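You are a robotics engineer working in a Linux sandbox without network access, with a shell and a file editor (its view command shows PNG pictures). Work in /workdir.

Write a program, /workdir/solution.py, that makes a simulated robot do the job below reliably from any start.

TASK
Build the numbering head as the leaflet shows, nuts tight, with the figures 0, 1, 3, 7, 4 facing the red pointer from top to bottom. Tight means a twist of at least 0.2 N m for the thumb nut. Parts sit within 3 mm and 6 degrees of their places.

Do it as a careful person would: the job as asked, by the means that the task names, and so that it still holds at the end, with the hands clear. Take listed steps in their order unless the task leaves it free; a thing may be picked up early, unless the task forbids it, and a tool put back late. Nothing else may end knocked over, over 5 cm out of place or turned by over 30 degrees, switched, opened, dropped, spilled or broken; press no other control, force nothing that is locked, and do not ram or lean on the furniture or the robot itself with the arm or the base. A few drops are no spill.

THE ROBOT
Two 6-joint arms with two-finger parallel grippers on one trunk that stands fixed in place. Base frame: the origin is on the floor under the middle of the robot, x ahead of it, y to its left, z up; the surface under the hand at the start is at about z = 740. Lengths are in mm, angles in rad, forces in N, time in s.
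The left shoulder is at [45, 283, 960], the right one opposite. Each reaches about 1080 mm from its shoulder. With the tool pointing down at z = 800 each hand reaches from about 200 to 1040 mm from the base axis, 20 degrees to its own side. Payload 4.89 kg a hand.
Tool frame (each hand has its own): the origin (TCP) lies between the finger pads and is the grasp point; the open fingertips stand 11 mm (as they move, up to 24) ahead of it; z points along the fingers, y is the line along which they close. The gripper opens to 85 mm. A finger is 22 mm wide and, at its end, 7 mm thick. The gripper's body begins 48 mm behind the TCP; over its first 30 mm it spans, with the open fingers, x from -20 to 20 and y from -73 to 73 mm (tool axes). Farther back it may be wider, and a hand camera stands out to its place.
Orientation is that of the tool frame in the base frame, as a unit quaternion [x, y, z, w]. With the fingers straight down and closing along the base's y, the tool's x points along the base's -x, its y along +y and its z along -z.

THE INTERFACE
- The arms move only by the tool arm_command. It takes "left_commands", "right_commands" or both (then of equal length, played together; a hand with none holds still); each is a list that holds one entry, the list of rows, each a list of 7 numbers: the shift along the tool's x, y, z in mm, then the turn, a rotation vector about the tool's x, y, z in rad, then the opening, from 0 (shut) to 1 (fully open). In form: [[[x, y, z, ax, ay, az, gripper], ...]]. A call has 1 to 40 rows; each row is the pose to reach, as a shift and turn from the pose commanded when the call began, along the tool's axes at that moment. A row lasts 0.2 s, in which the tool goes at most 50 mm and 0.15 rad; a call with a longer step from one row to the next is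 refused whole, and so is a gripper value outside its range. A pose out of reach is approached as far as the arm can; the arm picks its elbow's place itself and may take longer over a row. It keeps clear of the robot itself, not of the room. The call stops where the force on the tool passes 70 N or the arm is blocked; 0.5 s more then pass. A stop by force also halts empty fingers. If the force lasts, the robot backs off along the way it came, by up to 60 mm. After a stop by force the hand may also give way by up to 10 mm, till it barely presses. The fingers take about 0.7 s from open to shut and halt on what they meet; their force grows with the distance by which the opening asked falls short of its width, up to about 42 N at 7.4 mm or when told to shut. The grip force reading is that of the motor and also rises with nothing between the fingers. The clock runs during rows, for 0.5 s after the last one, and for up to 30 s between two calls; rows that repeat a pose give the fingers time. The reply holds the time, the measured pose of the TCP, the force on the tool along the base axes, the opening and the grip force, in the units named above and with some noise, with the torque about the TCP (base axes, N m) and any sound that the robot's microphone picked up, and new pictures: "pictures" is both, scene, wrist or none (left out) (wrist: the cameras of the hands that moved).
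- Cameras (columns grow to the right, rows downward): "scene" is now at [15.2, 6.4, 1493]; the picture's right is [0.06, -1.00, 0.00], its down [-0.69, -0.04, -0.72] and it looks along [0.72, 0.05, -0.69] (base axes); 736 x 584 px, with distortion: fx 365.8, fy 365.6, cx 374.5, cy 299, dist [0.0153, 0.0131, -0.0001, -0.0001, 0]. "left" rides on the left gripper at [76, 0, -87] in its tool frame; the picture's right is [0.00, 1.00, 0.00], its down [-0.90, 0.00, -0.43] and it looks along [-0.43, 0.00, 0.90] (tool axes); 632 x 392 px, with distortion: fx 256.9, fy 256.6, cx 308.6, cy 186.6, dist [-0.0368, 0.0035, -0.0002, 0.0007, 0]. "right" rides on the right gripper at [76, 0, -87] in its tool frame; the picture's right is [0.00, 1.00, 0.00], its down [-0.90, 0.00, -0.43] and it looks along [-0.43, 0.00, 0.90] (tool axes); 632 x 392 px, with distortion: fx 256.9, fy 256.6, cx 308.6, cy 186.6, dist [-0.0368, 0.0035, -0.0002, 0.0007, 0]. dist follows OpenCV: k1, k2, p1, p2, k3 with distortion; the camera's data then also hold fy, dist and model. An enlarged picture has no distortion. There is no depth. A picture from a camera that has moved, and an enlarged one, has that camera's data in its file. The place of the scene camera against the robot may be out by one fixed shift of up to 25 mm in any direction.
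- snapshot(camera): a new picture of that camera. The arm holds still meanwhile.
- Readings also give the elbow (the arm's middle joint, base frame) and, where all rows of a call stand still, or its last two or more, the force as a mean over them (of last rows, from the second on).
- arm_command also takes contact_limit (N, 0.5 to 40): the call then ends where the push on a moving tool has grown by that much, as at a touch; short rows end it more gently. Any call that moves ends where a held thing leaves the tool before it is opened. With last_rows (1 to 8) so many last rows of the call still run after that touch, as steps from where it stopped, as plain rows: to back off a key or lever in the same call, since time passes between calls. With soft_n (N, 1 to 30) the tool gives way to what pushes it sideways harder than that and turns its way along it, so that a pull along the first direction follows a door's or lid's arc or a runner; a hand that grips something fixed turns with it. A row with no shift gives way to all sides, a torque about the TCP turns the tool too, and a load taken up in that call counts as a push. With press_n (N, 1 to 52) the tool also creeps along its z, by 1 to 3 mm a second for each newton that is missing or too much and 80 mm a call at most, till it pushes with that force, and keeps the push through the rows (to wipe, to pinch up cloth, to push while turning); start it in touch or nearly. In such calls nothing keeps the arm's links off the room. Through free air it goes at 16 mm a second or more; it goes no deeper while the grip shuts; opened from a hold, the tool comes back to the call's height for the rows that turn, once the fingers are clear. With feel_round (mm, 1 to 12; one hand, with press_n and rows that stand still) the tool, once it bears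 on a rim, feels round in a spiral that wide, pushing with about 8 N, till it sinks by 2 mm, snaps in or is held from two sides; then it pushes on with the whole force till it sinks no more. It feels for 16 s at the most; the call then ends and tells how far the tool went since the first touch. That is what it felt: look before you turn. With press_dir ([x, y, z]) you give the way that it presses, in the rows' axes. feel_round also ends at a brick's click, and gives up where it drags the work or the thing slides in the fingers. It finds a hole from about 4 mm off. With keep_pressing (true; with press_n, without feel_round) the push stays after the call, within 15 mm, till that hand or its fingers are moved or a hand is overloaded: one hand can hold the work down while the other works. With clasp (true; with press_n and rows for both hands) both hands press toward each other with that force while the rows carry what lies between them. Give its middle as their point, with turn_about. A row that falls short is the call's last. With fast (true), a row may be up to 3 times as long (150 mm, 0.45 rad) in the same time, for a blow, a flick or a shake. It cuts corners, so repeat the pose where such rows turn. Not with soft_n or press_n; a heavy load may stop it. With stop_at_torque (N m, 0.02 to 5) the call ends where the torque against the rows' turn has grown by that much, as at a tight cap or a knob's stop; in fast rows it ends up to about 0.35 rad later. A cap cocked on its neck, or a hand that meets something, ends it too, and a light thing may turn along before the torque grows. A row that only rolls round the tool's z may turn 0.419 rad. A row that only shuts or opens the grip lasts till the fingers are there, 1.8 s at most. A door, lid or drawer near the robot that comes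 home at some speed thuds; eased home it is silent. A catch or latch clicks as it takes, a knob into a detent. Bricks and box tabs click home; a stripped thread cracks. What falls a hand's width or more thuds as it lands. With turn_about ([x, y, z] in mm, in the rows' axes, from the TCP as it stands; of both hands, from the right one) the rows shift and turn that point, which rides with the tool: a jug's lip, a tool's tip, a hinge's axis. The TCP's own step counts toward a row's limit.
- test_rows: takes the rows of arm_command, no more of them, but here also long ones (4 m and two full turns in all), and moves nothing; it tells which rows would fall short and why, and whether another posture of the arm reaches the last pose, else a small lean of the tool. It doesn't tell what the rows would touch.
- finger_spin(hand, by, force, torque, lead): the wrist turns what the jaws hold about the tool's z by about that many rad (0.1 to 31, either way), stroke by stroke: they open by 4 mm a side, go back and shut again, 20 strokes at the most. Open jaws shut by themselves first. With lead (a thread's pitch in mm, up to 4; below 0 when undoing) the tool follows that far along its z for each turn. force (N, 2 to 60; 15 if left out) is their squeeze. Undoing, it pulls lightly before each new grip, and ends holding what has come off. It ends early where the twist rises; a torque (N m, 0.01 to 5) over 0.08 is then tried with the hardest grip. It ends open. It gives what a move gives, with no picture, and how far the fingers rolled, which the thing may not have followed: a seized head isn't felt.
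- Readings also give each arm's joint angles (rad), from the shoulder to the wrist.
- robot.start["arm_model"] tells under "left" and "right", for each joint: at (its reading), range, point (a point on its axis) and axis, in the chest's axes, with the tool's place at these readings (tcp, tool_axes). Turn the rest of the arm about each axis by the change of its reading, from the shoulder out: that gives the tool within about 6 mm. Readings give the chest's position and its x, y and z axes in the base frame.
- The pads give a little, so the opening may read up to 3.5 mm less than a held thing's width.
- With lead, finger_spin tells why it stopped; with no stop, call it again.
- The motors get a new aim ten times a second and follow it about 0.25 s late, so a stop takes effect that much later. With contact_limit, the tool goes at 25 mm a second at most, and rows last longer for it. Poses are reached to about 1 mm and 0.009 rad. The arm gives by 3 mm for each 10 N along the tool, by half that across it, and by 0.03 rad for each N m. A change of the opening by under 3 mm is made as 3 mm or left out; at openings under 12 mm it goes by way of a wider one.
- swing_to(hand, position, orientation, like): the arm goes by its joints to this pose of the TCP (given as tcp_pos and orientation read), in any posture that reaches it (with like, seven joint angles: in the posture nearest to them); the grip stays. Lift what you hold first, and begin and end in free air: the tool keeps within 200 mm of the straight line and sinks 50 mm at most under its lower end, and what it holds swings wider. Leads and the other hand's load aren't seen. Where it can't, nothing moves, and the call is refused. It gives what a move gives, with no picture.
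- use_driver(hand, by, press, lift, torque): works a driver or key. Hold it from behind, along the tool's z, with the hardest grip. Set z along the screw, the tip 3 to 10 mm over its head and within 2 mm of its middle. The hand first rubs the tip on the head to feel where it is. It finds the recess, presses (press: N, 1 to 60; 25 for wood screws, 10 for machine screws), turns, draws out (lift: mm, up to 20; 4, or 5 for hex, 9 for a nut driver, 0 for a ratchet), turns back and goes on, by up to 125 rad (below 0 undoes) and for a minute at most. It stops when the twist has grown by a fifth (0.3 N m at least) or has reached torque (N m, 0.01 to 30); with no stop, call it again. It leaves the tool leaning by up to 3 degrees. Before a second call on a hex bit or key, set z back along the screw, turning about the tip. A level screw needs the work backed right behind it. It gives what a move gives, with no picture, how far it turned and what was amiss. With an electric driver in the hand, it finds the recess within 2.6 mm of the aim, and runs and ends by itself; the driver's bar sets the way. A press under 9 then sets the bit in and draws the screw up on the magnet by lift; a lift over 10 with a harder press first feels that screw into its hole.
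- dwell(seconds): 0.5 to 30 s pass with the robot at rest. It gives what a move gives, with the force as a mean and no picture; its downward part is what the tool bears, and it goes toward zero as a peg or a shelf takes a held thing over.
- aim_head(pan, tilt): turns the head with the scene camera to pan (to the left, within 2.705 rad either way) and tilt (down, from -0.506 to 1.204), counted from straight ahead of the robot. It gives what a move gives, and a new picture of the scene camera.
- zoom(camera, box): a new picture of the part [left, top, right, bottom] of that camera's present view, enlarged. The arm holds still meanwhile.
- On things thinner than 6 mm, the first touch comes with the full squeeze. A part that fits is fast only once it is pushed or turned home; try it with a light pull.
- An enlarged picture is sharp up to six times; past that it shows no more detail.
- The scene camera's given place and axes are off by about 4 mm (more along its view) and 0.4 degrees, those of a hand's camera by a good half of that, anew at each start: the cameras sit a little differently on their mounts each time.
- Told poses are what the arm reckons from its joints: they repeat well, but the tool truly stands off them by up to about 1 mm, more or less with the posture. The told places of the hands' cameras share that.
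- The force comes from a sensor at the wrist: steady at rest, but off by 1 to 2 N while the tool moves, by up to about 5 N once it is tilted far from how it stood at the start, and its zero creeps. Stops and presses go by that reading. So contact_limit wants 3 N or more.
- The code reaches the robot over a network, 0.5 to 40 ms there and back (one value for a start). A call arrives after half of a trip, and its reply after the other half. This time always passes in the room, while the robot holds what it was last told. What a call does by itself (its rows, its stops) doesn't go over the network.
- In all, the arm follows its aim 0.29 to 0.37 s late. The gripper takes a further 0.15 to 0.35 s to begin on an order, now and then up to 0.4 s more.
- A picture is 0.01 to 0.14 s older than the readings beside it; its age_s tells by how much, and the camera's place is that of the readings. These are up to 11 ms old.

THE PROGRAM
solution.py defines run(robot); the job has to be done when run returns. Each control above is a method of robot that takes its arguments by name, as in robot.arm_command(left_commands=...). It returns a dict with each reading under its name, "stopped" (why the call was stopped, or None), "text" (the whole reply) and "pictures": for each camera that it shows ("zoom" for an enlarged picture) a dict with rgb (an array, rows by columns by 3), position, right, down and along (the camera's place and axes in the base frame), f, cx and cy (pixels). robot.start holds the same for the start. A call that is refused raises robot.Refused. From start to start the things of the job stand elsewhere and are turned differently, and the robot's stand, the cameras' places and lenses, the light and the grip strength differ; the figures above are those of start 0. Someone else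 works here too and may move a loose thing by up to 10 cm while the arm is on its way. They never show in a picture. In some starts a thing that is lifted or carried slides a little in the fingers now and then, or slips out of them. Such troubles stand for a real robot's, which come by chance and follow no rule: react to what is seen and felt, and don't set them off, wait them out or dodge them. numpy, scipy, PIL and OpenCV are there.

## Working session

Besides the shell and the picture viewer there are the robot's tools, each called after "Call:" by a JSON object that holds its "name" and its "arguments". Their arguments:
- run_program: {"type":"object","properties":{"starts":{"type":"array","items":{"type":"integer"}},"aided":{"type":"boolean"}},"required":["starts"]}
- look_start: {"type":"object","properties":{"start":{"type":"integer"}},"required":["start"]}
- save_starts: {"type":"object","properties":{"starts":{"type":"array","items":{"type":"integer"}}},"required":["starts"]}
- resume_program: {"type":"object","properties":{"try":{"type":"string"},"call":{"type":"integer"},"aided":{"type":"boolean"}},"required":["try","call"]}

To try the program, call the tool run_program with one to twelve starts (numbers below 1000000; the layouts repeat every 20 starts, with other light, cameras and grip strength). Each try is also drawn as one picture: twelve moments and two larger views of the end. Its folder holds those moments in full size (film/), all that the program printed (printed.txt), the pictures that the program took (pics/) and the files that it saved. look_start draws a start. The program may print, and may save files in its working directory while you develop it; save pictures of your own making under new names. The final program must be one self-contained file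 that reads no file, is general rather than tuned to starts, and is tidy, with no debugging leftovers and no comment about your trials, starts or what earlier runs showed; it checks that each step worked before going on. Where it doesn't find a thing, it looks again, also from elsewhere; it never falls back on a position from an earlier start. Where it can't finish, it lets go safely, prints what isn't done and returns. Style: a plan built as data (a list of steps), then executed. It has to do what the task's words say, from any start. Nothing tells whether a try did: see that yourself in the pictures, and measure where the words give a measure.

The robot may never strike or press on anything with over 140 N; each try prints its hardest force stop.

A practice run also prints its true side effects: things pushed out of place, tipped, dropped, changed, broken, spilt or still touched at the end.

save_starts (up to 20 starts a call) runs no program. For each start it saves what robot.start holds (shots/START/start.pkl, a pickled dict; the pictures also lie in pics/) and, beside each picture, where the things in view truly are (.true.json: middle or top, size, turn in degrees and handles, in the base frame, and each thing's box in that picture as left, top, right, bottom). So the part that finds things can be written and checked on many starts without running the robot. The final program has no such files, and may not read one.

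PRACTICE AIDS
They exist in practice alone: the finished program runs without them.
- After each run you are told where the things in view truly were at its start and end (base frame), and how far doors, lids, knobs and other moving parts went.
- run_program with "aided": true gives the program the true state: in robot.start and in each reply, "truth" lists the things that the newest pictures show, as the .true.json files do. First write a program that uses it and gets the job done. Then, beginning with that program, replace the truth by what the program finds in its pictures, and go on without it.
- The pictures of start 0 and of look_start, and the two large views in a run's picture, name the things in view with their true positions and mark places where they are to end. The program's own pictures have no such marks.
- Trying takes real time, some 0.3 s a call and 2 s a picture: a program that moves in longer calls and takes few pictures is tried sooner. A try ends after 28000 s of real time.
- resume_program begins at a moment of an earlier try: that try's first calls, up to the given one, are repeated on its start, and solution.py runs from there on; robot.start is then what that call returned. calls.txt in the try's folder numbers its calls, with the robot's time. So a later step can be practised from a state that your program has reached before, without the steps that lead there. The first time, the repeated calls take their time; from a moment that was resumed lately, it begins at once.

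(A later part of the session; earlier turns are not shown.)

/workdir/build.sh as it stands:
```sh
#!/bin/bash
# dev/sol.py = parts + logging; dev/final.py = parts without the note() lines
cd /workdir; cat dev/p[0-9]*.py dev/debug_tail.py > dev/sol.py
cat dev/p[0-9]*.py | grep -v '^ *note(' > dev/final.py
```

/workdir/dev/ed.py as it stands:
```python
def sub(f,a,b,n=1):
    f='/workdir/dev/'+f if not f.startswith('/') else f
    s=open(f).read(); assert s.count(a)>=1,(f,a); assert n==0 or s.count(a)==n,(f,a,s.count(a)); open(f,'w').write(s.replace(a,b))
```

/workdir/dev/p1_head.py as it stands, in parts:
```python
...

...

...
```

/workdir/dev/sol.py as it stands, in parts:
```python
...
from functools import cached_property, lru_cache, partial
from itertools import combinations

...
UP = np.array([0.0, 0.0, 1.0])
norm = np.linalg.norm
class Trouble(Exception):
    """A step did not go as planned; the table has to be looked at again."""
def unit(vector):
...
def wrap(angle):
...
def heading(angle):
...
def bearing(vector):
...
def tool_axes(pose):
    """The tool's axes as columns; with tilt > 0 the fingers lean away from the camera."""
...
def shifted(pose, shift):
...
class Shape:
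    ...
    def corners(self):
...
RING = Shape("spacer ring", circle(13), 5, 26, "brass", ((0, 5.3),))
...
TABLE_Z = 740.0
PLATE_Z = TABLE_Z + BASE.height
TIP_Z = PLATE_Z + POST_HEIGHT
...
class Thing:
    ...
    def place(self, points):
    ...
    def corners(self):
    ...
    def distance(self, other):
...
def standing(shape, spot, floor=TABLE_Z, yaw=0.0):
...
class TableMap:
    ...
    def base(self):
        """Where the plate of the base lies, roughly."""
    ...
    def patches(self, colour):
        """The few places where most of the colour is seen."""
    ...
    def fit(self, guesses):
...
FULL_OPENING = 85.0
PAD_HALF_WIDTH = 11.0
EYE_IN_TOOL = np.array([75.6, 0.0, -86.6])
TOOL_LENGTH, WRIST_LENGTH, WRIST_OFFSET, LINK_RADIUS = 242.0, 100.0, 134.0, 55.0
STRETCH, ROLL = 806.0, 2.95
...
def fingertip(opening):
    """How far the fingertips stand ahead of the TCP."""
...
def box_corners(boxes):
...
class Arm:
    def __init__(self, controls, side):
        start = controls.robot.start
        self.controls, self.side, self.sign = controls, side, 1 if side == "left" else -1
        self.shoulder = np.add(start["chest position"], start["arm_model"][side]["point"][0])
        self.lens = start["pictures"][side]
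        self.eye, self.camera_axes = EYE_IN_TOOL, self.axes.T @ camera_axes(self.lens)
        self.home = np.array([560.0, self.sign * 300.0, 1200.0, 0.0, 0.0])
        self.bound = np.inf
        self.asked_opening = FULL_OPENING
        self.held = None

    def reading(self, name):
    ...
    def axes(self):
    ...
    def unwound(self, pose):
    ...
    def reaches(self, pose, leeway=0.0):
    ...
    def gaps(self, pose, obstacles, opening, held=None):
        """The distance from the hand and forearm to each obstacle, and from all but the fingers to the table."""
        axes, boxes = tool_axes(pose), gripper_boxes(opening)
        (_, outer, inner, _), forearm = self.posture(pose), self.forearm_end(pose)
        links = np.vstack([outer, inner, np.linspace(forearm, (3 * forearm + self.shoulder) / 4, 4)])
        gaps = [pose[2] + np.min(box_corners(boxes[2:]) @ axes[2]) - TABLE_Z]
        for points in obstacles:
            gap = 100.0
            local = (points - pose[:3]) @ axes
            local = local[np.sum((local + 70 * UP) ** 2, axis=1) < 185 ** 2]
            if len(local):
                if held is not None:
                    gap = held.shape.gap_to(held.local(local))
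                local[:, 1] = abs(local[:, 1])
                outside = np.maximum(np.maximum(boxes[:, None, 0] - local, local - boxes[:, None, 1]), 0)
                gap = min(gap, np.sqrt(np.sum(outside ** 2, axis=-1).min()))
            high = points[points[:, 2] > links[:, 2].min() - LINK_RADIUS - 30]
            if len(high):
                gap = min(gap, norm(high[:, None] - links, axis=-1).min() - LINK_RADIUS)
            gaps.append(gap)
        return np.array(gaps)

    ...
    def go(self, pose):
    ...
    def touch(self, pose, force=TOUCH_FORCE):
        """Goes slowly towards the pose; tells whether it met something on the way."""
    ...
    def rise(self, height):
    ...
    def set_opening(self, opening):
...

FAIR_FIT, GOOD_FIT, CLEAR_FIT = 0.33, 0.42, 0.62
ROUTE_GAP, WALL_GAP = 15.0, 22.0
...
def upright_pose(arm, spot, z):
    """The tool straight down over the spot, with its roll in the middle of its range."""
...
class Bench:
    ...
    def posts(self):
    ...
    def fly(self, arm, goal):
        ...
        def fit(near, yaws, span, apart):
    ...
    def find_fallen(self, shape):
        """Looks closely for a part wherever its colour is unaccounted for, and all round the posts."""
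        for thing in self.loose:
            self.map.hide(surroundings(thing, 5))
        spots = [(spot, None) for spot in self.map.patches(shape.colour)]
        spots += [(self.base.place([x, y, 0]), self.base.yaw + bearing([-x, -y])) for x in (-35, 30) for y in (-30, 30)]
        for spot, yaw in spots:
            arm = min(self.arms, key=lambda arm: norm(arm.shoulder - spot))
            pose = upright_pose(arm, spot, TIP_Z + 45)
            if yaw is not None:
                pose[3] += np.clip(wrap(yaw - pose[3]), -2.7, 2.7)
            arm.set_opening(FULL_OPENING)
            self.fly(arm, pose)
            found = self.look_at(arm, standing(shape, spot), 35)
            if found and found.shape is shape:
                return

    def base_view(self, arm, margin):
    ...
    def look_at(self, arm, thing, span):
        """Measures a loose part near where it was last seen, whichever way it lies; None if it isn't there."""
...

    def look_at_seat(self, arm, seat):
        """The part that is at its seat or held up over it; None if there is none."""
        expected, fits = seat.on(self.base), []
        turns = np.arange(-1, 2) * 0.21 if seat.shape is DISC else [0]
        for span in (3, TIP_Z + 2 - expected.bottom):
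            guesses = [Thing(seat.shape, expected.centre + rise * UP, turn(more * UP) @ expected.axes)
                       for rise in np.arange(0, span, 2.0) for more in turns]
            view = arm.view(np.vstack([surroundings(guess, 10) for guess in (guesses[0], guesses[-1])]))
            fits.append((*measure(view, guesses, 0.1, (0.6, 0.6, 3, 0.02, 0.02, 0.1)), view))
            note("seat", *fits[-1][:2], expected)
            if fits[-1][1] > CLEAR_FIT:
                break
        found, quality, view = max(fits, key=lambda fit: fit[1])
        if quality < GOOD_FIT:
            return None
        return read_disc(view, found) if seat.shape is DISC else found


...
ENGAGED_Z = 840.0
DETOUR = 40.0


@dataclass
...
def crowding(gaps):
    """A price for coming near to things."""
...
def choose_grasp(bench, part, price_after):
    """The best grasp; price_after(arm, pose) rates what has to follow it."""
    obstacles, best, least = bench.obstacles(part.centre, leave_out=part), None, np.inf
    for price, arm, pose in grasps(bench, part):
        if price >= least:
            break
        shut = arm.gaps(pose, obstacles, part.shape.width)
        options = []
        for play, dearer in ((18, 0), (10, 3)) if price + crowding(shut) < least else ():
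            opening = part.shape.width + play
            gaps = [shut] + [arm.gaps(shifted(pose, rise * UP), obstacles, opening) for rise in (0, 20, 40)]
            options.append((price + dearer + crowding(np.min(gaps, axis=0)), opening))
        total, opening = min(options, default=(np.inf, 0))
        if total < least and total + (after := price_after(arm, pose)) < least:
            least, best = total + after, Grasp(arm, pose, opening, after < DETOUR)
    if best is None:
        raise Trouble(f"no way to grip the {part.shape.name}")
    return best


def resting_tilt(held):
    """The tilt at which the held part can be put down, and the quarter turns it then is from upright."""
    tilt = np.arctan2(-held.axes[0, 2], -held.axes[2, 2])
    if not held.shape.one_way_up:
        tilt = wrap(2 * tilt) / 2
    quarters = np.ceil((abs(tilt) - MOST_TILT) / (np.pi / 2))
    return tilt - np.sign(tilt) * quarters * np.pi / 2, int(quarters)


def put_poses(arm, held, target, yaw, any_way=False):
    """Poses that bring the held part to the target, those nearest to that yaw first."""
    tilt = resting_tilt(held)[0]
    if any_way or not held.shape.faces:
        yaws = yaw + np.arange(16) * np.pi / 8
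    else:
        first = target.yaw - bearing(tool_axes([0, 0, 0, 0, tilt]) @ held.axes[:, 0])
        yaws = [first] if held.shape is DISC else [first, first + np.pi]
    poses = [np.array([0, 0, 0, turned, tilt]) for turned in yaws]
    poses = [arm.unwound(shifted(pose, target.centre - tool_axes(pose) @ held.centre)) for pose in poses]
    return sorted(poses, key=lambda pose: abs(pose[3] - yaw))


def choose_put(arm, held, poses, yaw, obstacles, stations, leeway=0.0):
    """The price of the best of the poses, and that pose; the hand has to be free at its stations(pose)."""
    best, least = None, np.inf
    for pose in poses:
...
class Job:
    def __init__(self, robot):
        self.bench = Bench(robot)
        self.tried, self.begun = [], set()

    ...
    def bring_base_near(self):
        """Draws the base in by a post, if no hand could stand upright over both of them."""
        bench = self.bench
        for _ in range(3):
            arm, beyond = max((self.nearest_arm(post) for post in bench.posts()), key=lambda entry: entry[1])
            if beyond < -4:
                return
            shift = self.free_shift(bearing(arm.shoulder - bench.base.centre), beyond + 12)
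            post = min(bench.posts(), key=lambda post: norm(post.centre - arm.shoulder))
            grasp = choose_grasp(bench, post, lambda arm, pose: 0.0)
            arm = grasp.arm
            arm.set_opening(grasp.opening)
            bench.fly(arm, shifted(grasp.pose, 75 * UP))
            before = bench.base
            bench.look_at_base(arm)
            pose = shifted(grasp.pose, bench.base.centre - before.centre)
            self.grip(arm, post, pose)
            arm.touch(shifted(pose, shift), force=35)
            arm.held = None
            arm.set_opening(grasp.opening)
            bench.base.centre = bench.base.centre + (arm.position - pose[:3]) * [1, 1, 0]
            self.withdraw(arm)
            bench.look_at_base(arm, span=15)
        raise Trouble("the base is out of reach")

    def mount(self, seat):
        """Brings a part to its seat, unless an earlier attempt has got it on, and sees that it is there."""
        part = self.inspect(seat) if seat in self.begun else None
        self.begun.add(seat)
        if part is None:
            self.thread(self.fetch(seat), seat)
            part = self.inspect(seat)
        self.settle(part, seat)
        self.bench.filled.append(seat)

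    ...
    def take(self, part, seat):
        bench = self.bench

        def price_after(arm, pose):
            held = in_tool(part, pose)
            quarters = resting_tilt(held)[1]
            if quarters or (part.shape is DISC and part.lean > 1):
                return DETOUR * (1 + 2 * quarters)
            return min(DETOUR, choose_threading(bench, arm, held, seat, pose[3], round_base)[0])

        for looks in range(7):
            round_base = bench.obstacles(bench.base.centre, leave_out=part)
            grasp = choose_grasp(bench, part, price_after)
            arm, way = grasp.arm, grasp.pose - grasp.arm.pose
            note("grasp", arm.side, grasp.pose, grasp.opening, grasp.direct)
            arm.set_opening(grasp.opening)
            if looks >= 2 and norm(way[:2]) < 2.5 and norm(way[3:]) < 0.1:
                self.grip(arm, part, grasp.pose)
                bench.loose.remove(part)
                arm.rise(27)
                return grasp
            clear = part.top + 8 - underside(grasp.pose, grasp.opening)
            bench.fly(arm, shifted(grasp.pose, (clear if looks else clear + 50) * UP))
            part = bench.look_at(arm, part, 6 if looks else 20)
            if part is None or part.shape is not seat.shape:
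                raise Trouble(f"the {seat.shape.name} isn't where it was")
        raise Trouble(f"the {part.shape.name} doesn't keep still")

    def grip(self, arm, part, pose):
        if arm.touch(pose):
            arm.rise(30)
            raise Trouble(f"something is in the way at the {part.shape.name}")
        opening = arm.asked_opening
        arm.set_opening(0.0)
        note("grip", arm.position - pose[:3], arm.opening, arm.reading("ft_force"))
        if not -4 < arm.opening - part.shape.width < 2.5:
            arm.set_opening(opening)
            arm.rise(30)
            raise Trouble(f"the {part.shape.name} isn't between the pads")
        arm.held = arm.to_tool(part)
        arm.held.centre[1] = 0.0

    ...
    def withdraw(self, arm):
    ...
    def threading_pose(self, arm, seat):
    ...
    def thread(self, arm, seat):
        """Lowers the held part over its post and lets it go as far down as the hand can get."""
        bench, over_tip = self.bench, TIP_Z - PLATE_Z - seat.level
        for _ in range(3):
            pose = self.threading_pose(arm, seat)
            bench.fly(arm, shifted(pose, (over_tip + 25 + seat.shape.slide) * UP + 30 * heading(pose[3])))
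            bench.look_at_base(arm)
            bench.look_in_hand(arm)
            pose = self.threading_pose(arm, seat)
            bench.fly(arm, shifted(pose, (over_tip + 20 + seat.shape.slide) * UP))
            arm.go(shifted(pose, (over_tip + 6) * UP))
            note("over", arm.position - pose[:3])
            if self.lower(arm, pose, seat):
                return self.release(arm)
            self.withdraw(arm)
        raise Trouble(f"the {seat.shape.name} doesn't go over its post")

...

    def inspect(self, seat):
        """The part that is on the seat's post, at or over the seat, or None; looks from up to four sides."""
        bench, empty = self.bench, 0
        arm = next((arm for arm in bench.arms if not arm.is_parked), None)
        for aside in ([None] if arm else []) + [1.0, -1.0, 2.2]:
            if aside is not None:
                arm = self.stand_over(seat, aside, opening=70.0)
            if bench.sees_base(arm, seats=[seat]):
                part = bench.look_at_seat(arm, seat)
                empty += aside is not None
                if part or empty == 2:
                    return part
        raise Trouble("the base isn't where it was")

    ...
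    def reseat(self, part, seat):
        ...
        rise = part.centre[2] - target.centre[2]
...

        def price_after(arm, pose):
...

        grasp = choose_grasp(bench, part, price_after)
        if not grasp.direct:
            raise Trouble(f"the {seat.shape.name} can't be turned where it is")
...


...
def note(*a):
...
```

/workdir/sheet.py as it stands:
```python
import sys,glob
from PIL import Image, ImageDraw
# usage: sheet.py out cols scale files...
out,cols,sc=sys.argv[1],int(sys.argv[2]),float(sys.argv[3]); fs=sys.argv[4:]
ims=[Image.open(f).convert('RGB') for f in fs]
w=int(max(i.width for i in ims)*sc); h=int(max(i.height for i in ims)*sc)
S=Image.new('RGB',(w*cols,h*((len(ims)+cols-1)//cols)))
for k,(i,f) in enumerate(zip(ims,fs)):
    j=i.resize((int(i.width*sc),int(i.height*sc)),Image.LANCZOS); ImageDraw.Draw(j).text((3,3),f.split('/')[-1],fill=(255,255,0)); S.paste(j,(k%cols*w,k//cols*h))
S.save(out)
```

```bash
cd /workdir && cat > /tmp/e1.py <<'EOF'
import sys; sys.path.insert(0,'/workdir/dev')
from ed import sub
# 2: parking
sub('p6_arm.py','np.array([560.0, self.sign * 300.0, 1200.0, 0.0, 0.0])','np.array([480.0, self.sign * 300.0, 1330.0, 0.0, 0.0])')
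sub('p6_arm.py','TOOL_LENGTH, WRIST_LENGTH, WRIST_OFFSET, LINK_RADIUS = 242.0, 100.0, 134.0, 55.0',
 'TOOL_LENGTH, WRIST_LENGTH, WRIST_OFFSET, LINK_RADIUS, HAND_RADIUS = 242.0, 100.0, 134.0, 55.0, 75.0')
sub('p6_arm.py','''"""The distance from the hand and forearm to each obstacle, and from all but the fingers to the table."""''',
 '''"""How far the hand and forearm are from the table (but for the fingers), the parked hand and each obstacle."""''')
sub('p6_arm.py','''        gaps = [pose[2] + np.min(box_corners(boxes[2:]) @ axes[2]) - TABLE_Z]
''','''        from_parked = np.minimum(links - self.home[:3] * [1, -1, 1], [np.inf, np.inf, 0])
        gaps = [pose[2] + np.min(box_corners(boxes[2:]) @ axes[2]) - TABLE_Z,
                norm(from_parked, axis=1).min() - LINK_RADIUS - HAND_RADIUS]
''')
# 1: doubt about what is on the post
sub('p7_bench.py','FAIR_FIT, GOOD_FIT, CLEAR_FIT = 0.33, 0.42, 0.62','FAIR_FIT, GOOD_FIT, SURE_FIT, CLEAR_FIT = 0.33, 0.42, 0.54, 0.62')
sub('p7_bench.py','def look_at_seat(self, arm, seat):','def look_at_seat(self, arm, seat, least):')
sub('p7_bench.py','''        found, quality, view = max(fits, key=lambda fit: fit[1])
        if quality < GOOD_FIT:''','''        found, quality, view = max(fits, key=lambda fit: fit[1])
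        if quality < least:''')
sub('p9_job.py','''        part = self.inspect(seat) if seat in self.begun else None
        self.begun.add(seat)
''','''        part = self.inspect(seat, SURE_FIT if seat.shape is RING else GOOD_FIT) if seat in self.maybe_on else None
''')
sub('p9_job.py','self.tried, self.begun = [], set()','self.tried, self.maybe_on = [], set()')
sub('p9_job.py','''            pose = self.threading_pose(arm, seat)
            bench.fly(arm, shifted(pose, (over_tip + 20''','''            pose = self.threading_pose(arm, seat)
            self.maybe_on.add(seat)
            bench.fly(arm, shifted(pose, (over_tip + 20''')
sub('p9_job.py','''            self.withdraw(arm)
        raise Trouble(f"the {seat.shape.name} doesn't go over''','''            self.withdraw(arm)
            self.maybe_on.discard(seat)
        raise Trouble(f"the {seat.shape.name} doesn't go over''')
sub('p9_job.py','def inspect(self, seat):','def inspect(self, seat, least=GOOD_FIT):')
sub('p9_job.py','bench.look_at_seat(arm, seat)','bench.look_at_seat(arm, seat, least)')
# 4: corners
sub('p9_job.py','part.shape.width < 2.5:','part.shape.width < 3.5:')
# 3: drawing out
sub('p8_plan.py','''    """The best grasp; price_after(arm, pose) rates what has to follow it."""''','''    """The best grasp, or None; price_after(arm, pose) rates what has to follow it."""''')
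sub('p8_plan.py','''    if best is None:
        raise Trouble(f"no way to grip the {part.shape.name}")
    return best
''','''    return best


def choose_drag(bench, part):
    """An arm, its pose with the shut fingertips on the part, and a shift that draws the part into the open."""
    obstacles = bench.obstacles(part.centre, leave_out=part)
    walls = np.vstack([points[points[:, 2] > part.bottom + 2] for points in obstacles] + [np.zeros(3)])

    def price(shift):
        rooms = [norm((walls[:, None] - part.corners()[::3] - share * shift)[..., :2], axis=-1).min()
                 for share in (0.3, 0.6, 1)]
        away = min(norm(part.centre + shift - arm.shoulder) for arm in bench.arms)
        return 0.1 * away - np.minimum(rooms, 25).sum()

    for shift in sorted((DRAG * heading(angle) for angle in TWELVE_WAYS), key=price)[:4]:
        spot, choices = [*part.centre[:2], part.top] + 0.2 * part.shape.width * unit(shift), []
        for arm, yaw, tilt in product(bench.arms, TWELVE_WAYS, (0.0, -0.45, 0.45, -0.9, 0.9)):
            pose = np.array([*spot, yaw, tilt])
            pose = shifted(pose, -tool_axes(pose) @ [np.sign(tilt) * PAD_HALF_WIDTH, 0, fingertip(0)])
            stations = [shifted(pose, way) for way in (0, shift / 2, shift, 30 * UP)]
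            if all(arm.reaches(station) for station in stations):
                gaps = np.min([arm.gaps(station, obstacles, 0) for station in stations], axis=0)
                choices.append((crowding(gaps) + 5 * abs(tilt) + norm(pose[:3] - arm.position) / 150, arm, pose))
        least, arm, pose = min(choices, key=lambda choice: choice[0], default=(np.inf, None, None))
        if least < np.inf and part.bottom < PLATE_Z + 3:
            return arm, arm.unwound(pose), shift
    raise Trouble(f"no way to get at the {part.shape.name}")
''')
sub('p8_plan.py','DETOUR = 40.0\n','DETOUR = 40.0\nDRAG, TWELVE_WAYS = 45.0, np.arange(12) * np.pi / 6\n')
sub('p1_head.py','from itertools import combinations','from itertools import combinations, product')
sub('p7_bench.py','''        for spot, yaw in spots:
            arm = min(self.arms, key=lambda arm: norm(arm.shoulder - spot))
            pose = upright_pose(arm, spot, TIP_Z + 45)
            if yaw is not None:
                pose[3] += np.clip(wrap(yaw - pose[3]), -2.7, 2.7)
            arm.set_opening(FULL_OPENING)
            self.fly(arm, pose)
            found = self.look_at(arm, standing(shape, spot), 35)
            if found and found.shape is shape:
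                return
''','''        for spot in spots:
            found = self.look_from_above(standing(shape, spot))
            if found and found.shape is shape:
                return

    def look_from_above(self, thing):
        """Measures a loose part from high up; near the base, from the side that isn't hidden by the posts."""
        arm = min(self.arms, key=lambda arm: norm(arm.shoulder - thing.centre))
        pose = upright_pose(arm, thing.centre, TIP_Z + 45)
        if thing.distance(self.base) < 120:
            pose[3] += np.clip(wrap(bearing(self.base.centre - thing.centre) - pose[3]), -2.7, 2.7)
        arm.set_opening(FULL_OPENING)
        self.fly(arm, pose)
        return self.look_at(arm, thing, 35)
''')
sub('p7_bench.py','''        spots = [(spot, None) for spot in self.map.patches(shape.colour)]
        spots += [(self.base.place([x, y, 0]), self.base.yaw + bearing([-x, -y])) for x in (-35, 30) for y in (-30, 30)]
''','''        spots = self.map.patches(shape.colour) + [self.base.place([x, y, 0]) for x in (-35, 30) for y in (-30, 30)]
''')
sub('p9_job.py','''            grasp = choose_grasp(bench, post, lambda arm, pose: 0.0)
''','''            grasp = choose_grasp(bench, post, lambda arm, pose: 0.0)
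            if grasp is None:
                break
''')
sub('p9_job.py','if not grasp.direct:','if grasp is None or not grasp.direct:')
sub('p9_job.py','''        for looks in range(7):
            round_base = bench.obstacles(bench.base.centre, leave_out=part)
            grasp = choose_grasp(bench, part, price_after)
''','''        for looks in range(9):
            if part is None or part.shape is not seat.shape:
                raise Trouble(f"the {seat.shape.name} isn't where it was")
            round_base = bench.obstacles(bench.base.centre, leave_out=part)
            grasp = choose_grasp(bench, part, price_after)
            if grasp is None:
                part = bench.look_from_above(self.draw_out(part) if looks else part)
                continue
''')
sub('p9_job.py','''            if part is None or part.shape is not seat.shape:
                raise Trouble(f"the {seat.shape.name} isn't where it was")
        raise Trouble(f"the {part.shape.name} doesn't keep still")
''','''        raise Trouble(f"the {seat.shape.name} can't be taken")

    def draw_out(self, part):
        """Draws a part that lies too near to other things into the open, under the fingertips; returns it."""
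        arm, pose, shift = choose_drag(self.bench, part)
        note("drag", arm.side, pose, shift)
        arm.set_opening(0.0)
        self.bench.fly(arm, shifted(pose, 12 * UP))
        if arm.touch(shifted(pose, (part.centre[2] - part.top) * UP), force=4):
            note("on it", arm.position - pose[:3], arm.reading("ft_force"))
            arm.touch(shifted(arm.pose, shift), force=20)
            note("drawn", arm.position - pose[:3], arm.reading("ft_force"))
        part.centre = part.centre + 0.6 * (arm.position - pose[:3]) * [1, 1, 0]
        arm.rise(20)
        return part
''')
EOF
python3 /tmp/e1.py && ./build.sh && (cat dev/sol.py; echo "START=7; SKIP=2; STOP=3; ATTEMPTS=3"; cat dev/resume_tail.py) > solution.py && sed -n '/^34 t78/,/^111 t/p' runs/021_start7/log.txt | cut -c1-420; sed -n '/^78 t157/,/^112 t/p' runs/021_start16/log.txt | cut -c1-220
```

```text
34 t78 DROP spacer ring 7 19 [808.12 -27.95 802.98   0.46   0.16]
35 t81 TROUBLE let go on purpose
41 t87 base base[820.95 109.29 749.04] y-110.5 a[-0.2 -0.4] 0.76
41 t87 survey base[820.95 109.29 749.04] y-110.5 a[-0.2 -0.4] leaflet[1002.75  138.34  872.16] y2.9 a[-50.8  -2.5] board[ 890.76 -201.19  744.  ] y5.5 a[0. 0.] disc[666.66 149.61 746.5 ] y26.3 a[0. 0.] disc[878.03 407.   746.5 ] y26.5 a[0. 0.] disc[744.51 401.86 746.5 ] y0.8 a[0. 0.] disc[856.58 261.64 746.5 ] y5.5 a[0. 0.] disc[816.62 526.99 746.5 ] y11.8 a[0. 0.] ring[ 890.5  -200.84  758.5 ] y5.5 a[0. 0.] ring[ 83
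44 t98 base base[820.92 109.14 749.79] y-110.7 a[0.2 0.2] 0.85
45 t98 seat ring[816.42  97.02 762.08] y-110.7 a[-0.  0.] 0.06 ring[816.46  96.51 760.5 ] y-110.7 a[0. 0.]
46 t98 seat ring[816.91  95.5  864.66] y-109.7 a[-0.1 -0.2] 0.19 ring[816.46  96.51 760.5 ] y-110.7 a[0. 0.]
48 t103 base base[820.72 110.4  750.35] y-110.8 a[ 0.1 -0.2] 0.81
49 t103 seat ring[815.94  97.44 760.81] y-110.8 a[0.1 0. ] 0.09 ring[815.95  96.94 760.5 ] y-110.8 a[0. 0.]
50 t103 seat ring[815.55  97.57 843.66] y-110.7 a[-0.  -0.3] 0.24 ring[815.95  96.94 760.5 ] y-110.8 a[0. 0.]
50 t103 TROUBLE no way to grip the spacer ring
55 t108 base base[820.96 109.29 749.04] y-110.5 a[-0.2 -0.4] 0.76
55 t108 survey base[820.96 109.29 749.04] y-110.5 a[-0.2 -0.4] leaflet[1002.75  138.34  872.16] y2.9 a[-50.8  -2.5] board[ 890.76 -201.19  744.  ] y5.5 a[0. 0.] disc[666.61 149.64 746.5 ] y25.9 a[0. 0.] disc[744.45 401.92 746.5 ] y0.7 a[0. 0.] disc[877.95 406.82 746.5 ] y26.6 a[0. 0.] disc[856.6  261.66 746.5 ] y5.4 a[0. 0.] disc[816.6  526.95 746.5 ] y11.6 a[0. 0.] ring[ 890.48 -200.8   758.5 ] y5.5 a[0. 0.] ring[ 8
57 t118 base base[821.1  109.32 749.81] y-110.6 a[0.1 0.2] 0.85
58 t118 seat ring[815.7   96.17 757.75] y-110.6 a[-0.  -0.1] 0.11 ring[816.46  96.66 760.5 ] y-110.6 a[0. 0.]
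59 t118 seat ring[817.33  95.64 864.16] y-110.5 a[-0.2 -0.4] 0.19 ring[816.46  96.66 760.5 ] y-110.6 a[0. 0.]
61 t122 base base[820.5  110.38 750.44] y-110.7 a[ 0.1 -0.2] 0.80
62 t122 seat ring[815.82  97.4  759.35] y-110.6 a[-0.1  0. ] 0.08 ring[815.69  96.8  760.5 ] y-110.7 a[0. 0.]
63 t122 seat ring[815.41  97.02 842.96] y-110.8 a[0.1 0. ] 0.23 ring[815.69  96.8  760.5 ] y-110.7 a[0. 0.]
68 t127 base base[820.93 109.29 749.07] y-110.4 a[-0.2 -0.4] 0.76
68 t127 survey base[820.93 109.29 749.07] y-110.4 a[-0.2 -0.4] leaflet[1002.75  138.34  872.16] y2.9 a[-50.8  -2.5] board[ 890.76 -201.19  744.  ] y5.5 a[0. 0.] disc[666.62 149.7  746.5 ] y26.2 a[0. 0.] disc[856.58 261.82 746.5 ] y5.2 a[0. 0.] disc[744.59 401.84 746.5 ] y0.8 a[0. 0.] disc[877.99 406.96 746.5 ] y26.7 a[0. 0.] disc[816.66 527.02 746.5 ] y11.3 a[0. 0.] ring[ 890.54 -200.74  758.5 ] y5.5 a[0. 0.] ring[10
71 t138 plain ring[800.34 172.32 742.35] y-0.0 a[0.  0.2] 0.15 any ring[840.84 174.01 771.52] y-115.5 a[-20.  -53.3] 0.61
71 t138 part ring[840.84 174.01 771.52] y-115.5 a[-20.  -53.3] 0.57
71 t138 grasp left [842.03 177.17 788.85   1.21  -0.31] 44 False
74 t150 plain nut[838.66 162.56 753.73] y-114.2 a[-22.2 -51.8] 0.21 any nut[837.77 164.53 754.87] y74.3 a[-18.  -50.6] 0.21
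74 t150 part nut[838.66 162.56 753.73] y-114.2 a[-22.2 -51.8] 0.21
74 t150 TROUBLE the spacer ring isn't where it was
79 t163 base base[820.95 109.3  749.05] y-110.5 a[-0.2 -0.4] 0.76
79 t163 survey base[820.95 109.3  749.05] y-110.5 a[-0.2 -0.4] leaflet[1002.75  138.34  872.16] y2.9 a[-50.8  -2.5] board[ 890.76 -201.19  744.  ] y5.5 a[0. 0.] disc[666.62 149.71 746.5 ] y26.1 a[0. 0.] disc[744.54 401.81 746.5 ] y0.6 a[0. 0.] disc[877.97 406.96 746.5 ] y26.7 a[0. 0.] disc[856.57 261.79 746.5 ] y5.3 a[0. 0.] disc[816.72 527.06 746.5 ] y11.7 a[0. 0.] ring[ 890.52 -200.74  758.5 ] y5.5 a[0. 0.] ring[10
82 t173 base base[821.2  109.06 749.63] y-110.7 a[0.2 0.3] 0.87
83 t173 seat ring[816.01  95.9  758.28] y-110.7 a[ 0.  -0.1] 0.11 ring[816.62  96.54 760.5 ] y-110.7 a[0. 0.]
84 t173 seat ring[817.44  95.63 864.38] y-111.1 a[0.2 0.3] 0.19 ring[816.62  96.54 760.5 ] y-110.7 a[0. 0.]
86 t178 base base[820.66 110.42 750.33] y-110.8 a[ 0.1 -0.3] 0.82
87 t178 seat ring[815.87  97.3  758.65] y-110.8 a[0.1 0. ] 0.10 ring[815.85  96.78 760.5 ] y-110.8 a[0. 0.]
88 t178 seat ring[815.25  97.72 841.65] y-110.6 a[-0.1 -0. ] 0.20 ring[815.85  96.78 760.5 ] y-110.8 a[0. 0.]
93 t183 base base[820.93 109.28 749.07] y-110.5 a[-0.2 -0.4] 0.76
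93 t183 survey base[820.93 109.28 749.07] y-110.5 a[-0.2 -0.4] leaflet[1002.75  138.34  872.16] y2.9 a[-50.8  -2.5] board[ 890.76 -201.19  744.  ] y5.5 a[0. 0.] disc[744.58 401.83 746.5 ] y0.8 a[0. 0.] disc[666.59 149.67 746.5 ] y26.5 a[0. 0.] disc[878.06 406.84 746.5 ] y27.0 a[0. 0.] disc[856.59 261.85 746.5 ] y5.1 a[0. 0.] disc[816.69 527.02 746.5 ] y11.4 a[0. 0.] ring[ 890.49 -200.77  758.5 ] y5.5 a[0. 0.] ring[10
93 t183 grasp right [ 830.92 -206.46  776.34    0.1     0.16] 44 True
96 t194 part ring[ 833.75 -205.92  758.52] y5.7 a[0. 0.] 0.92
96 t194 grasp right [ 834.34 -205.86  776.36    0.1     0.16] 44 True
98 t196 part ring[ 833.84 -206.12  758.64] y5.7 a[0. 0.] 0.88
98 t196 grasp right [ 834.33 -206.07  776.47    0.1     0.16] 44 True
100 t200 grip [-0.13 -0.13  0.33] 26.00 [-0.2, -0.3, 0.9]
103 t206 base base[820.49 109.26 749.35] y-110.7 a[ 0.2 -0. ] 0.84
104 t206 held ring[ 2.85  0.14 18.48] y-179.7 a[-8.6  0. ] 0.79 ring[ 3.21  0.   17.87] y-179.7 a[-9.   0.1]
106 t208 over [  0.13   1.06 116.6 ]
107 t210 lowered 834.90 [ 0.63  0.26 76.9 ] [2.7, -0.5, 1.5]
110 t213 base base[820.94 109.42 749.06] y-110.7 a[ 0.1 -0. ] 0.87
111 t213 seat ring[815.97  96.8  761.04] y-110.6 a[-0.2  0. ] 0.74 ring[816.2  96.3 760.5] y-110.7 a[0. 0.]
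78 t157 DROP figure disc 26 27 [856.52 -33.93 918.45  -0.62   0.63]
79 t159 TROUBLE let go on purpose
84 t164 base base[844.81 -28.64 749.25] y126.5 a[-0.1 -0.2] 0.82
84 t164 survey base[844.81 -28.64 749.25] y126.5 a[-0.1 -0.2] leaflet[1012.81    0.    872.16] y0.0 a[-50.8   0. ] board[ 812.62 -274.52  744.  ] y3.7 a[0. 0.] disc[838.57 159.6  746.5 ] y-3.0 a[0. 0.] disc[679.61 -94.03
87 t174 base base[844.44 -30.42 750.68] y126.7 a[0.  0.1] 0.66
88 t174 seat disc[835.88 -18.06 771.  ] y-29.5 a[0.4 0.1] 0.14 disc[836.09 -18.92 769.5 ] y-17.3 a[0. 0.]
89 t174 seat disc[835.89 -18.87 817.45] y-16.7 a[0.1 0.2] 0.23 disc[836.09 -18.92 769.5 ] y-17.3 a[0. 0.]
91 t179 base base[843.38 -29.84 749.34] y126.5 a[ 0.1 -0. ] 0.74
92 t179 seat disc[835.87 -19.27 769.36] y-16.9 a[-0.  -0.1] 0.13 disc[835.27 -18.63 769.5 ] y-17.5 a[0. 0.]
93 t179 seat disc[835.23 -19.7  857.57] y-4.2 a[0.  0.1] 0.21 disc[835.27 -18.63 769.5 ] y-17.5 a[0. 0.]
93 t179 TROUBLE no way to grip the figure disc
98 t186 base base[844.86 -28.65 749.19] y126.5 a[-0.1 -0.2] 0.82
98 t186 survey base[844.86 -28.65 749.19] y126.5 a[-0.1 -0.2] leaflet[1012.81    0.    872.16] y0.0 a[-50.8   0. ] board[ 812.62 -274.52  744.  ] y3.7 a[0. 0.] disc[838.61 159.63 746.5 ] y-3.1 a[0. 0.] disc[845.57 290.79
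100 t195 base base[844.44 -30.52 750.58] y126.6 a[-0.1  0.1] 0.66
101 t195 seat disc[836.25 -18.92 769.48] y-6.6 a[-0.3  0.1] 0.13 disc[835.96 -18.98 769.5 ] y-17.4 a[0. 0.]
102 t195 seat disc[836.28 -17.44 816.81] y-31.5 a[0.3 0.4] 0.24 disc[835.96 -18.98 769.5 ] y-17.4 a[0. 0.]
104 t200 base base[843.36 -29.57 749.33] y126.6 a[ 0.1 -0. ] 0.75
105 t200 seat disc[835.31 -18.48 770.82] y-5.6 a[ 0.1 -0.2] 0.15 disc[835.25 -18.37 769.5 ] y-17.4 a[0. 0.]
106 t200 seat disc[836.23 -19.13 826.41] y-16.9 a[-0.  -0.1] 0.20 disc[835.25 -18.37 769.5 ] y-17.4 a[0. 0.]
106 t200 grasp right [661.53 280.55 765.53  -0.32   0.63] 64.80 True
109 t208 read 0.8342875 0.33166903 0.3114879
109 t208 part disc[662.79 276.65 747.74] y-110.4 a[0. 0.] 0.90
109 t208 grasp left [662.97 281.23 765.53  -1.61   0.63] 64.80 True
112 t213 TROUBLE arm_command was refused: row 1 steps farther than a row can; nothing moved
```

Call:
{"name": "resume_program", "arguments": {"try": "021_start7", "call": 50}}

```text
start 7: the program ran to its end; ended at 266 s after 70 calls; force stops 0; side effects: none; picture: runs/022_start7/film.png
truly, at the start (base frame, mm): numbering head base middle [821.0, 110.0, 805.0], turned -21.0 degrees; spacer ring middle [774.0, -212.0, 758.0], turned -84.0 degrees; figure disc middle [742.0, 400.0, 746.0], turned 162.0 degrees; spacer ring middle [833.0, -206.0, 758.0], turned -84.0 degrees; figure disc middle [874.0, 404.0, 746.0], turned -93.0 degrees; spacer ring middle [893.0, -200.0, 758.0], turned -84.0 degrees; figure disc middle [812.0, 523.0, 746.0], turned -117.0 degrees; spacer ring middle [953.0, -194.0, 758.0], turned -84.0 degrees; figure disc middle [854.0, 261.0, 746.0], turned -42.0 degrees; spacer ring middle [1012.0, -188.0, 758.0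], turned -84.0 degrees; figure disc middle [668.0, 149.0, 746.0], turned 152.0 degrees; distance sleeve middle [874.0, -13.0, 795.0], turned -89.0 degrees; top cheek middle [786.0, -33.0, 744.0], turned 61.0 degrees; thumb nut middle [890.0, -342.0, 747.0], turned 27.0 degrees; thumb nut middle [805.0, -122.0, 747.0], turned 5.0 degrees; spacer board middle [893.0, -200.0, 748.0], turned -84.0 degrees
truly, at the end (base frame, mm): numbering head base middle [821.0, 110.0, 805.0], turned -21.0 degrees; spacer ring middle [815.0, 97.0, 760.0], turned 55.0 degrees; figure disc middle [742.0, 400.0, 746.0], turned 162.0 degrees; spacer ring middle [833.0, -206.0, 758.0], turned -84.0 degrees; figure disc middle [874.0, 404.0, 746.0], turned -93.0 degrees; spacer ring middle [893.0, -200.0, 758.0], turned -84.0 degrees; figure disc middle [812.0, 523.0, 746.0], turned -117.0 degrees; spacer ring middle [953.0, -194.0, 758.0], turned -84.0 degrees; figure disc middle [854.0, 261.0, 746.0], turned -42.0 degrees; spacer ring middle [1012.0, -188.0, 758.0], turned -84.0 degrees; figure disc middle [668.0, 149.0, 746.0], turned 152.0 degrees; distance sleeve middle [874.0, -13.0, 795.0], turned -89.0 degrees; top cheek middle [786.0, -33.0, 744.0], turned 61.0 degrees; thumb nut middle [890.0, -342.0, 747.0], turned 27.0 degrees; thumb nut middle [805.0, -122.0, 747.0], turned 5.0 degrees
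```

```bash
cd /workdir && cut -c1-230 runs/022_start7/log.txt | tail -50; ls runs/022_start7
```

```text
11 t116 base base[826.24 118.39 764.92] y-110.4 a[-0.1 -0.4] 0.76
15 t116 base base[826.22 118.39 764.93] y-110.4 a[-0.1 -0.4] 0.76
17 t149 base base[816.91 109.33 751.59] y-110.7 a[0.3 0. ] 0.80
19 t153 base base[820.58 113.36 751.38] y-110.8 a[-0.1 -0.2] 0.85
21 t159 base base[820.81 105.82 751.37] y-110.7 a[0.  0.3] 0.79
21 t159 eye error [ 3.2  -1.03 -2.44]
25 t171 base base[821.77 109.02 747.92] y-110.6 a[-0. -0.] 0.82
27 t175 base base[820.86 108.83 747.66] y-110.6 a[0. 0.] 0.84
29 t181 base base[821.84 109.66 747.36] y-110.8 a[-0.  0.] 0.77
29 t181 eye error [-0.18 -0.59  1.35]
29 t181 head shift [ -4.9   -9.08 -16.22]
35 t188 base base[820.98 109.23 749.  ] y-110.4 a[-0.1 -0.4] 0.76
35 t188 survey base[820.98 109.23 749.  ] y-110.4 a[-0.1 -0.4] leaflet[1002.75  138.34  872.16] y2.9 a[-50.8  -2.5] board[ 920.72 -197.96  744.  ] y5.5 a[0. 0.] disc[878.16 406.79 746.5 ] y-0.8 a[0. 0.] disc[744.67 401.93 746.5 ] 
35 t188 STEP put on the ring under figure 4
39 t188 base base[820.97 109.24 749.02] y-110.5 a[-0.2 -0.4] 0.76
39 t188 survey base[820.97 109.24 749.02] y-110.5 a[-0.2 -0.4] leaflet[1002.75  138.34  872.16] y2.9 a[-50.8  -2.5] board[ 920.72 -197.96  744.  ] y5.5 a[0. 0.] disc[878.06 406.85 746.5 ] y25.9 a[0. 0.] disc[816.68 526.84 746.5 ] 
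42 t205 plain ring[800.78 -61.53 742.51] y5.6 a[-0.3 -0.3] 0.56 any ring[799.49 -61.67 747.63] y-102.7 a[-12.5 -22.4] 0.92
42 t205 part ring[799.49 -61.67 747.63] y-102.7 a[-12.5 -22.4] 0.88
42 t205 drag right [794.99 -64.27 779.67   2.62   0.  ] [-38.97 -22.5    0.  ]
45 t220 stopped arm_command stopped in row 2 (right hand): the force on the tool changed by as muc
45 t220 on it [-0.09  0.17 -5.67] [0.0, -1.2, 0.9]
46 t222 drawn [-38.59 -22.63  -5.17] [0.0, -0.4, -0.2]
50 t230 part ring[798.96 -63.02 747.34] y-102.8 a[-11.9 -21. ] 0.91
50 t230 grasp right [795.02 -69.98 768.86   1.06   0.  ] 44 True
53 t234 part ring[799.03 -62.92 747.56] y-102.5 a[-12.8 -22.7] 0.93
53 t234 grasp right [795.1  -69.88 769.08   1.06   0.  ] 44 True
55 t238 grip [-0.2  -0.32  0.82] 25.20 [-0.2, -0.6, 0.8]
59 t246 base base[821.3  109.08 748.96] y-110.7 a[-0.   0.1] 0.93
60 t246 held ring[-9.32  0.06 23.55] y-17.5 a[29.7  0.2] 0.74 ring[-8.35  0.   22.35] y-16.8 a[26.   0.2]
62 t249 over [ -0.15   0.59 116.73]
63 t254 lowered 760.23 [-0.75  0.29  2.23] [-1.0, -1.1, 1.8]
66 t258 base base[821.   109.41 748.85] y-110.8 a[-0.1 -0. ] 0.93
67 t258 seat ring[815.49  96.39 760.94] y-110.8 a[ 0.4 -0.1] 0.76 ring[815.85  96.31 760.5 ] y-110.8 a[0. 0.]
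calls.txt
film
film.png
fit_011_base.jpg
fit_015_base.jpg
fit_017_base.jpg
fit_019_base.jpg
fit_021_base.jpg
fit_025_base.jpg
fit_027_base.jpg
fit_029_base.jpg
fit_035_base.jpg
fit_039_base.jpg
fit_042_part.jpg
fit_050_part.jpg
fit_053_part.jpg
fit_059_base.jpg
fit_060_held.jpg
fit_066_base.jpg
fit_067_seat.jpg
log.txt
pics
printed.txt
solution.py
view_042.pkl
view_050.pkl
view_053.pkl
```

```bash
cd /workdir && cat > /tmp/e2.py <<'EOF'
import sys; sys.path.insert(0,'/workdir/dev')
from ed import sub
sub('p9_job.py','''            arm.touch(shifted(arm.pose, shift), force=20)
''','''            arm.go(shifted(arm.pose, -2 * UP))
            note("pressed", arm.position - pose[:3], arm.reading("ft_force"))
            arm.touch(shifted(arm.pose, shift), force=20)
''')
EOF
python3 /tmp/e2.py && ./build.sh && (cat dev/sol.py; echo "START=7; SKIP=2; STOP=3; ATTEMPTS=3"; cat dev/resume_tail.py) > solution.py; python3 sheet.py /tmp/a.png 2 1 runs/022_start7/fit_042_part.jpg runs/022_start7/fit_050_part.jpg
```

```text
(no output)
```

Call:
{"name": "resume_program", "arguments": {"try": "021_start7", "call": 50}}

```text
start 7: the program ran to its end; ended at 614 s after 194 calls; force stops 0; side effects: none; picture: runs/023_start7/film.png
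truly, at the start (base frame, mm): numbering head base middle [821.0, 110.0, 805.0], turned -21.0 degrees; spacer ring middle [774.0, -212.0, 758.0], turned -84.0 degrees; figure disc middle [742.0, 400.0, 746.0], turned 162.0 degrees; spacer ring middle [833.0, -206.0, 758.0], turned -84.0 degrees; figure disc middle [874.0, 404.0, 746.0], turned -93.0 degrees; spacer ring middle [893.0, -200.0, 758.0], turned -84.0 degrees; figure disc middle [812.0, 523.0, 746.0], turned -117.0 degrees; spacer ring middle [953.0, -194.0, 758.0], turned -84.0 degrees; figure disc middle [854.0, 261.0, 746.0], turned -42.0 degrees; spacer ring middle [1012.0, -188.0, 758.0], turned -84.0 degrees; figure disc middle [668.0, 149.0, 746.0], turned 152.0 degrees; distance sleeve middle [874.0, -13.0, 795.0], turned -89.0 degrees; top cheek middle [786.0, -33.0, 744.0], turned 61.0 degrees; thumb nut middle [890.0, -342.0, 747.0], turned 27.0 degrees; thumb nut middle [805.0, -122.0, 747.0], turned 5.0 degrees; spacer board middle [893.0, -200.0, 748.0], turned -84.0 degrees
truly, at the end (base frame, mm): numbering head base middle [823.0, 110.0, 805.0], turned -23.0 degrees; spacer ring middle [800.0, -61.0, 748.0], turned -61.0 degrees; figure disc middle [742.0, 400.0, 746.0], turned 162.0 degrees; spacer ring middle [833.0, -206.0, 758.0], turned -84.0 degrees; figure disc middle [874.0, 404.0, 746.0], turned -93.0 degrees; spacer ring middle [893.0, -200.0, 758.0], turned -84.0 degrees; figure disc middle [812.0, 523.0, 746.0], turned -117.0 degrees; spacer ring middle [953.0, -194.0, 758.0], turned -84.0 degrees; figure disc middle [854.0, 261.0, 746.0], turned -42.0 degrees; spacer ring middle [1012.0, -188.0, 758.0], turned -84.0 degrees; figure disc middle [668.0, 149.0, 746.0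], turned 152.0 degrees; distance sleeve middle [874.0, -13.0, 795.0], turned -89.0 degrees; top cheek middle [786.0, -33.0, 744.0], turned 61.0 degrees; thumb nut middle [890.0, -342.0, 747.0], turned 27.0 degrees; thumb nut middle [805.0, -122.0, 747.0], turned 5.0 degrees
put on the ring under figure 4: the left arm didn't get there
put on the ring under figure 4: the spacer ring isn't where it was
put on the ring under figure 4: the spacer ring isn't where it was
FAILED put on the ring under figure 4
```

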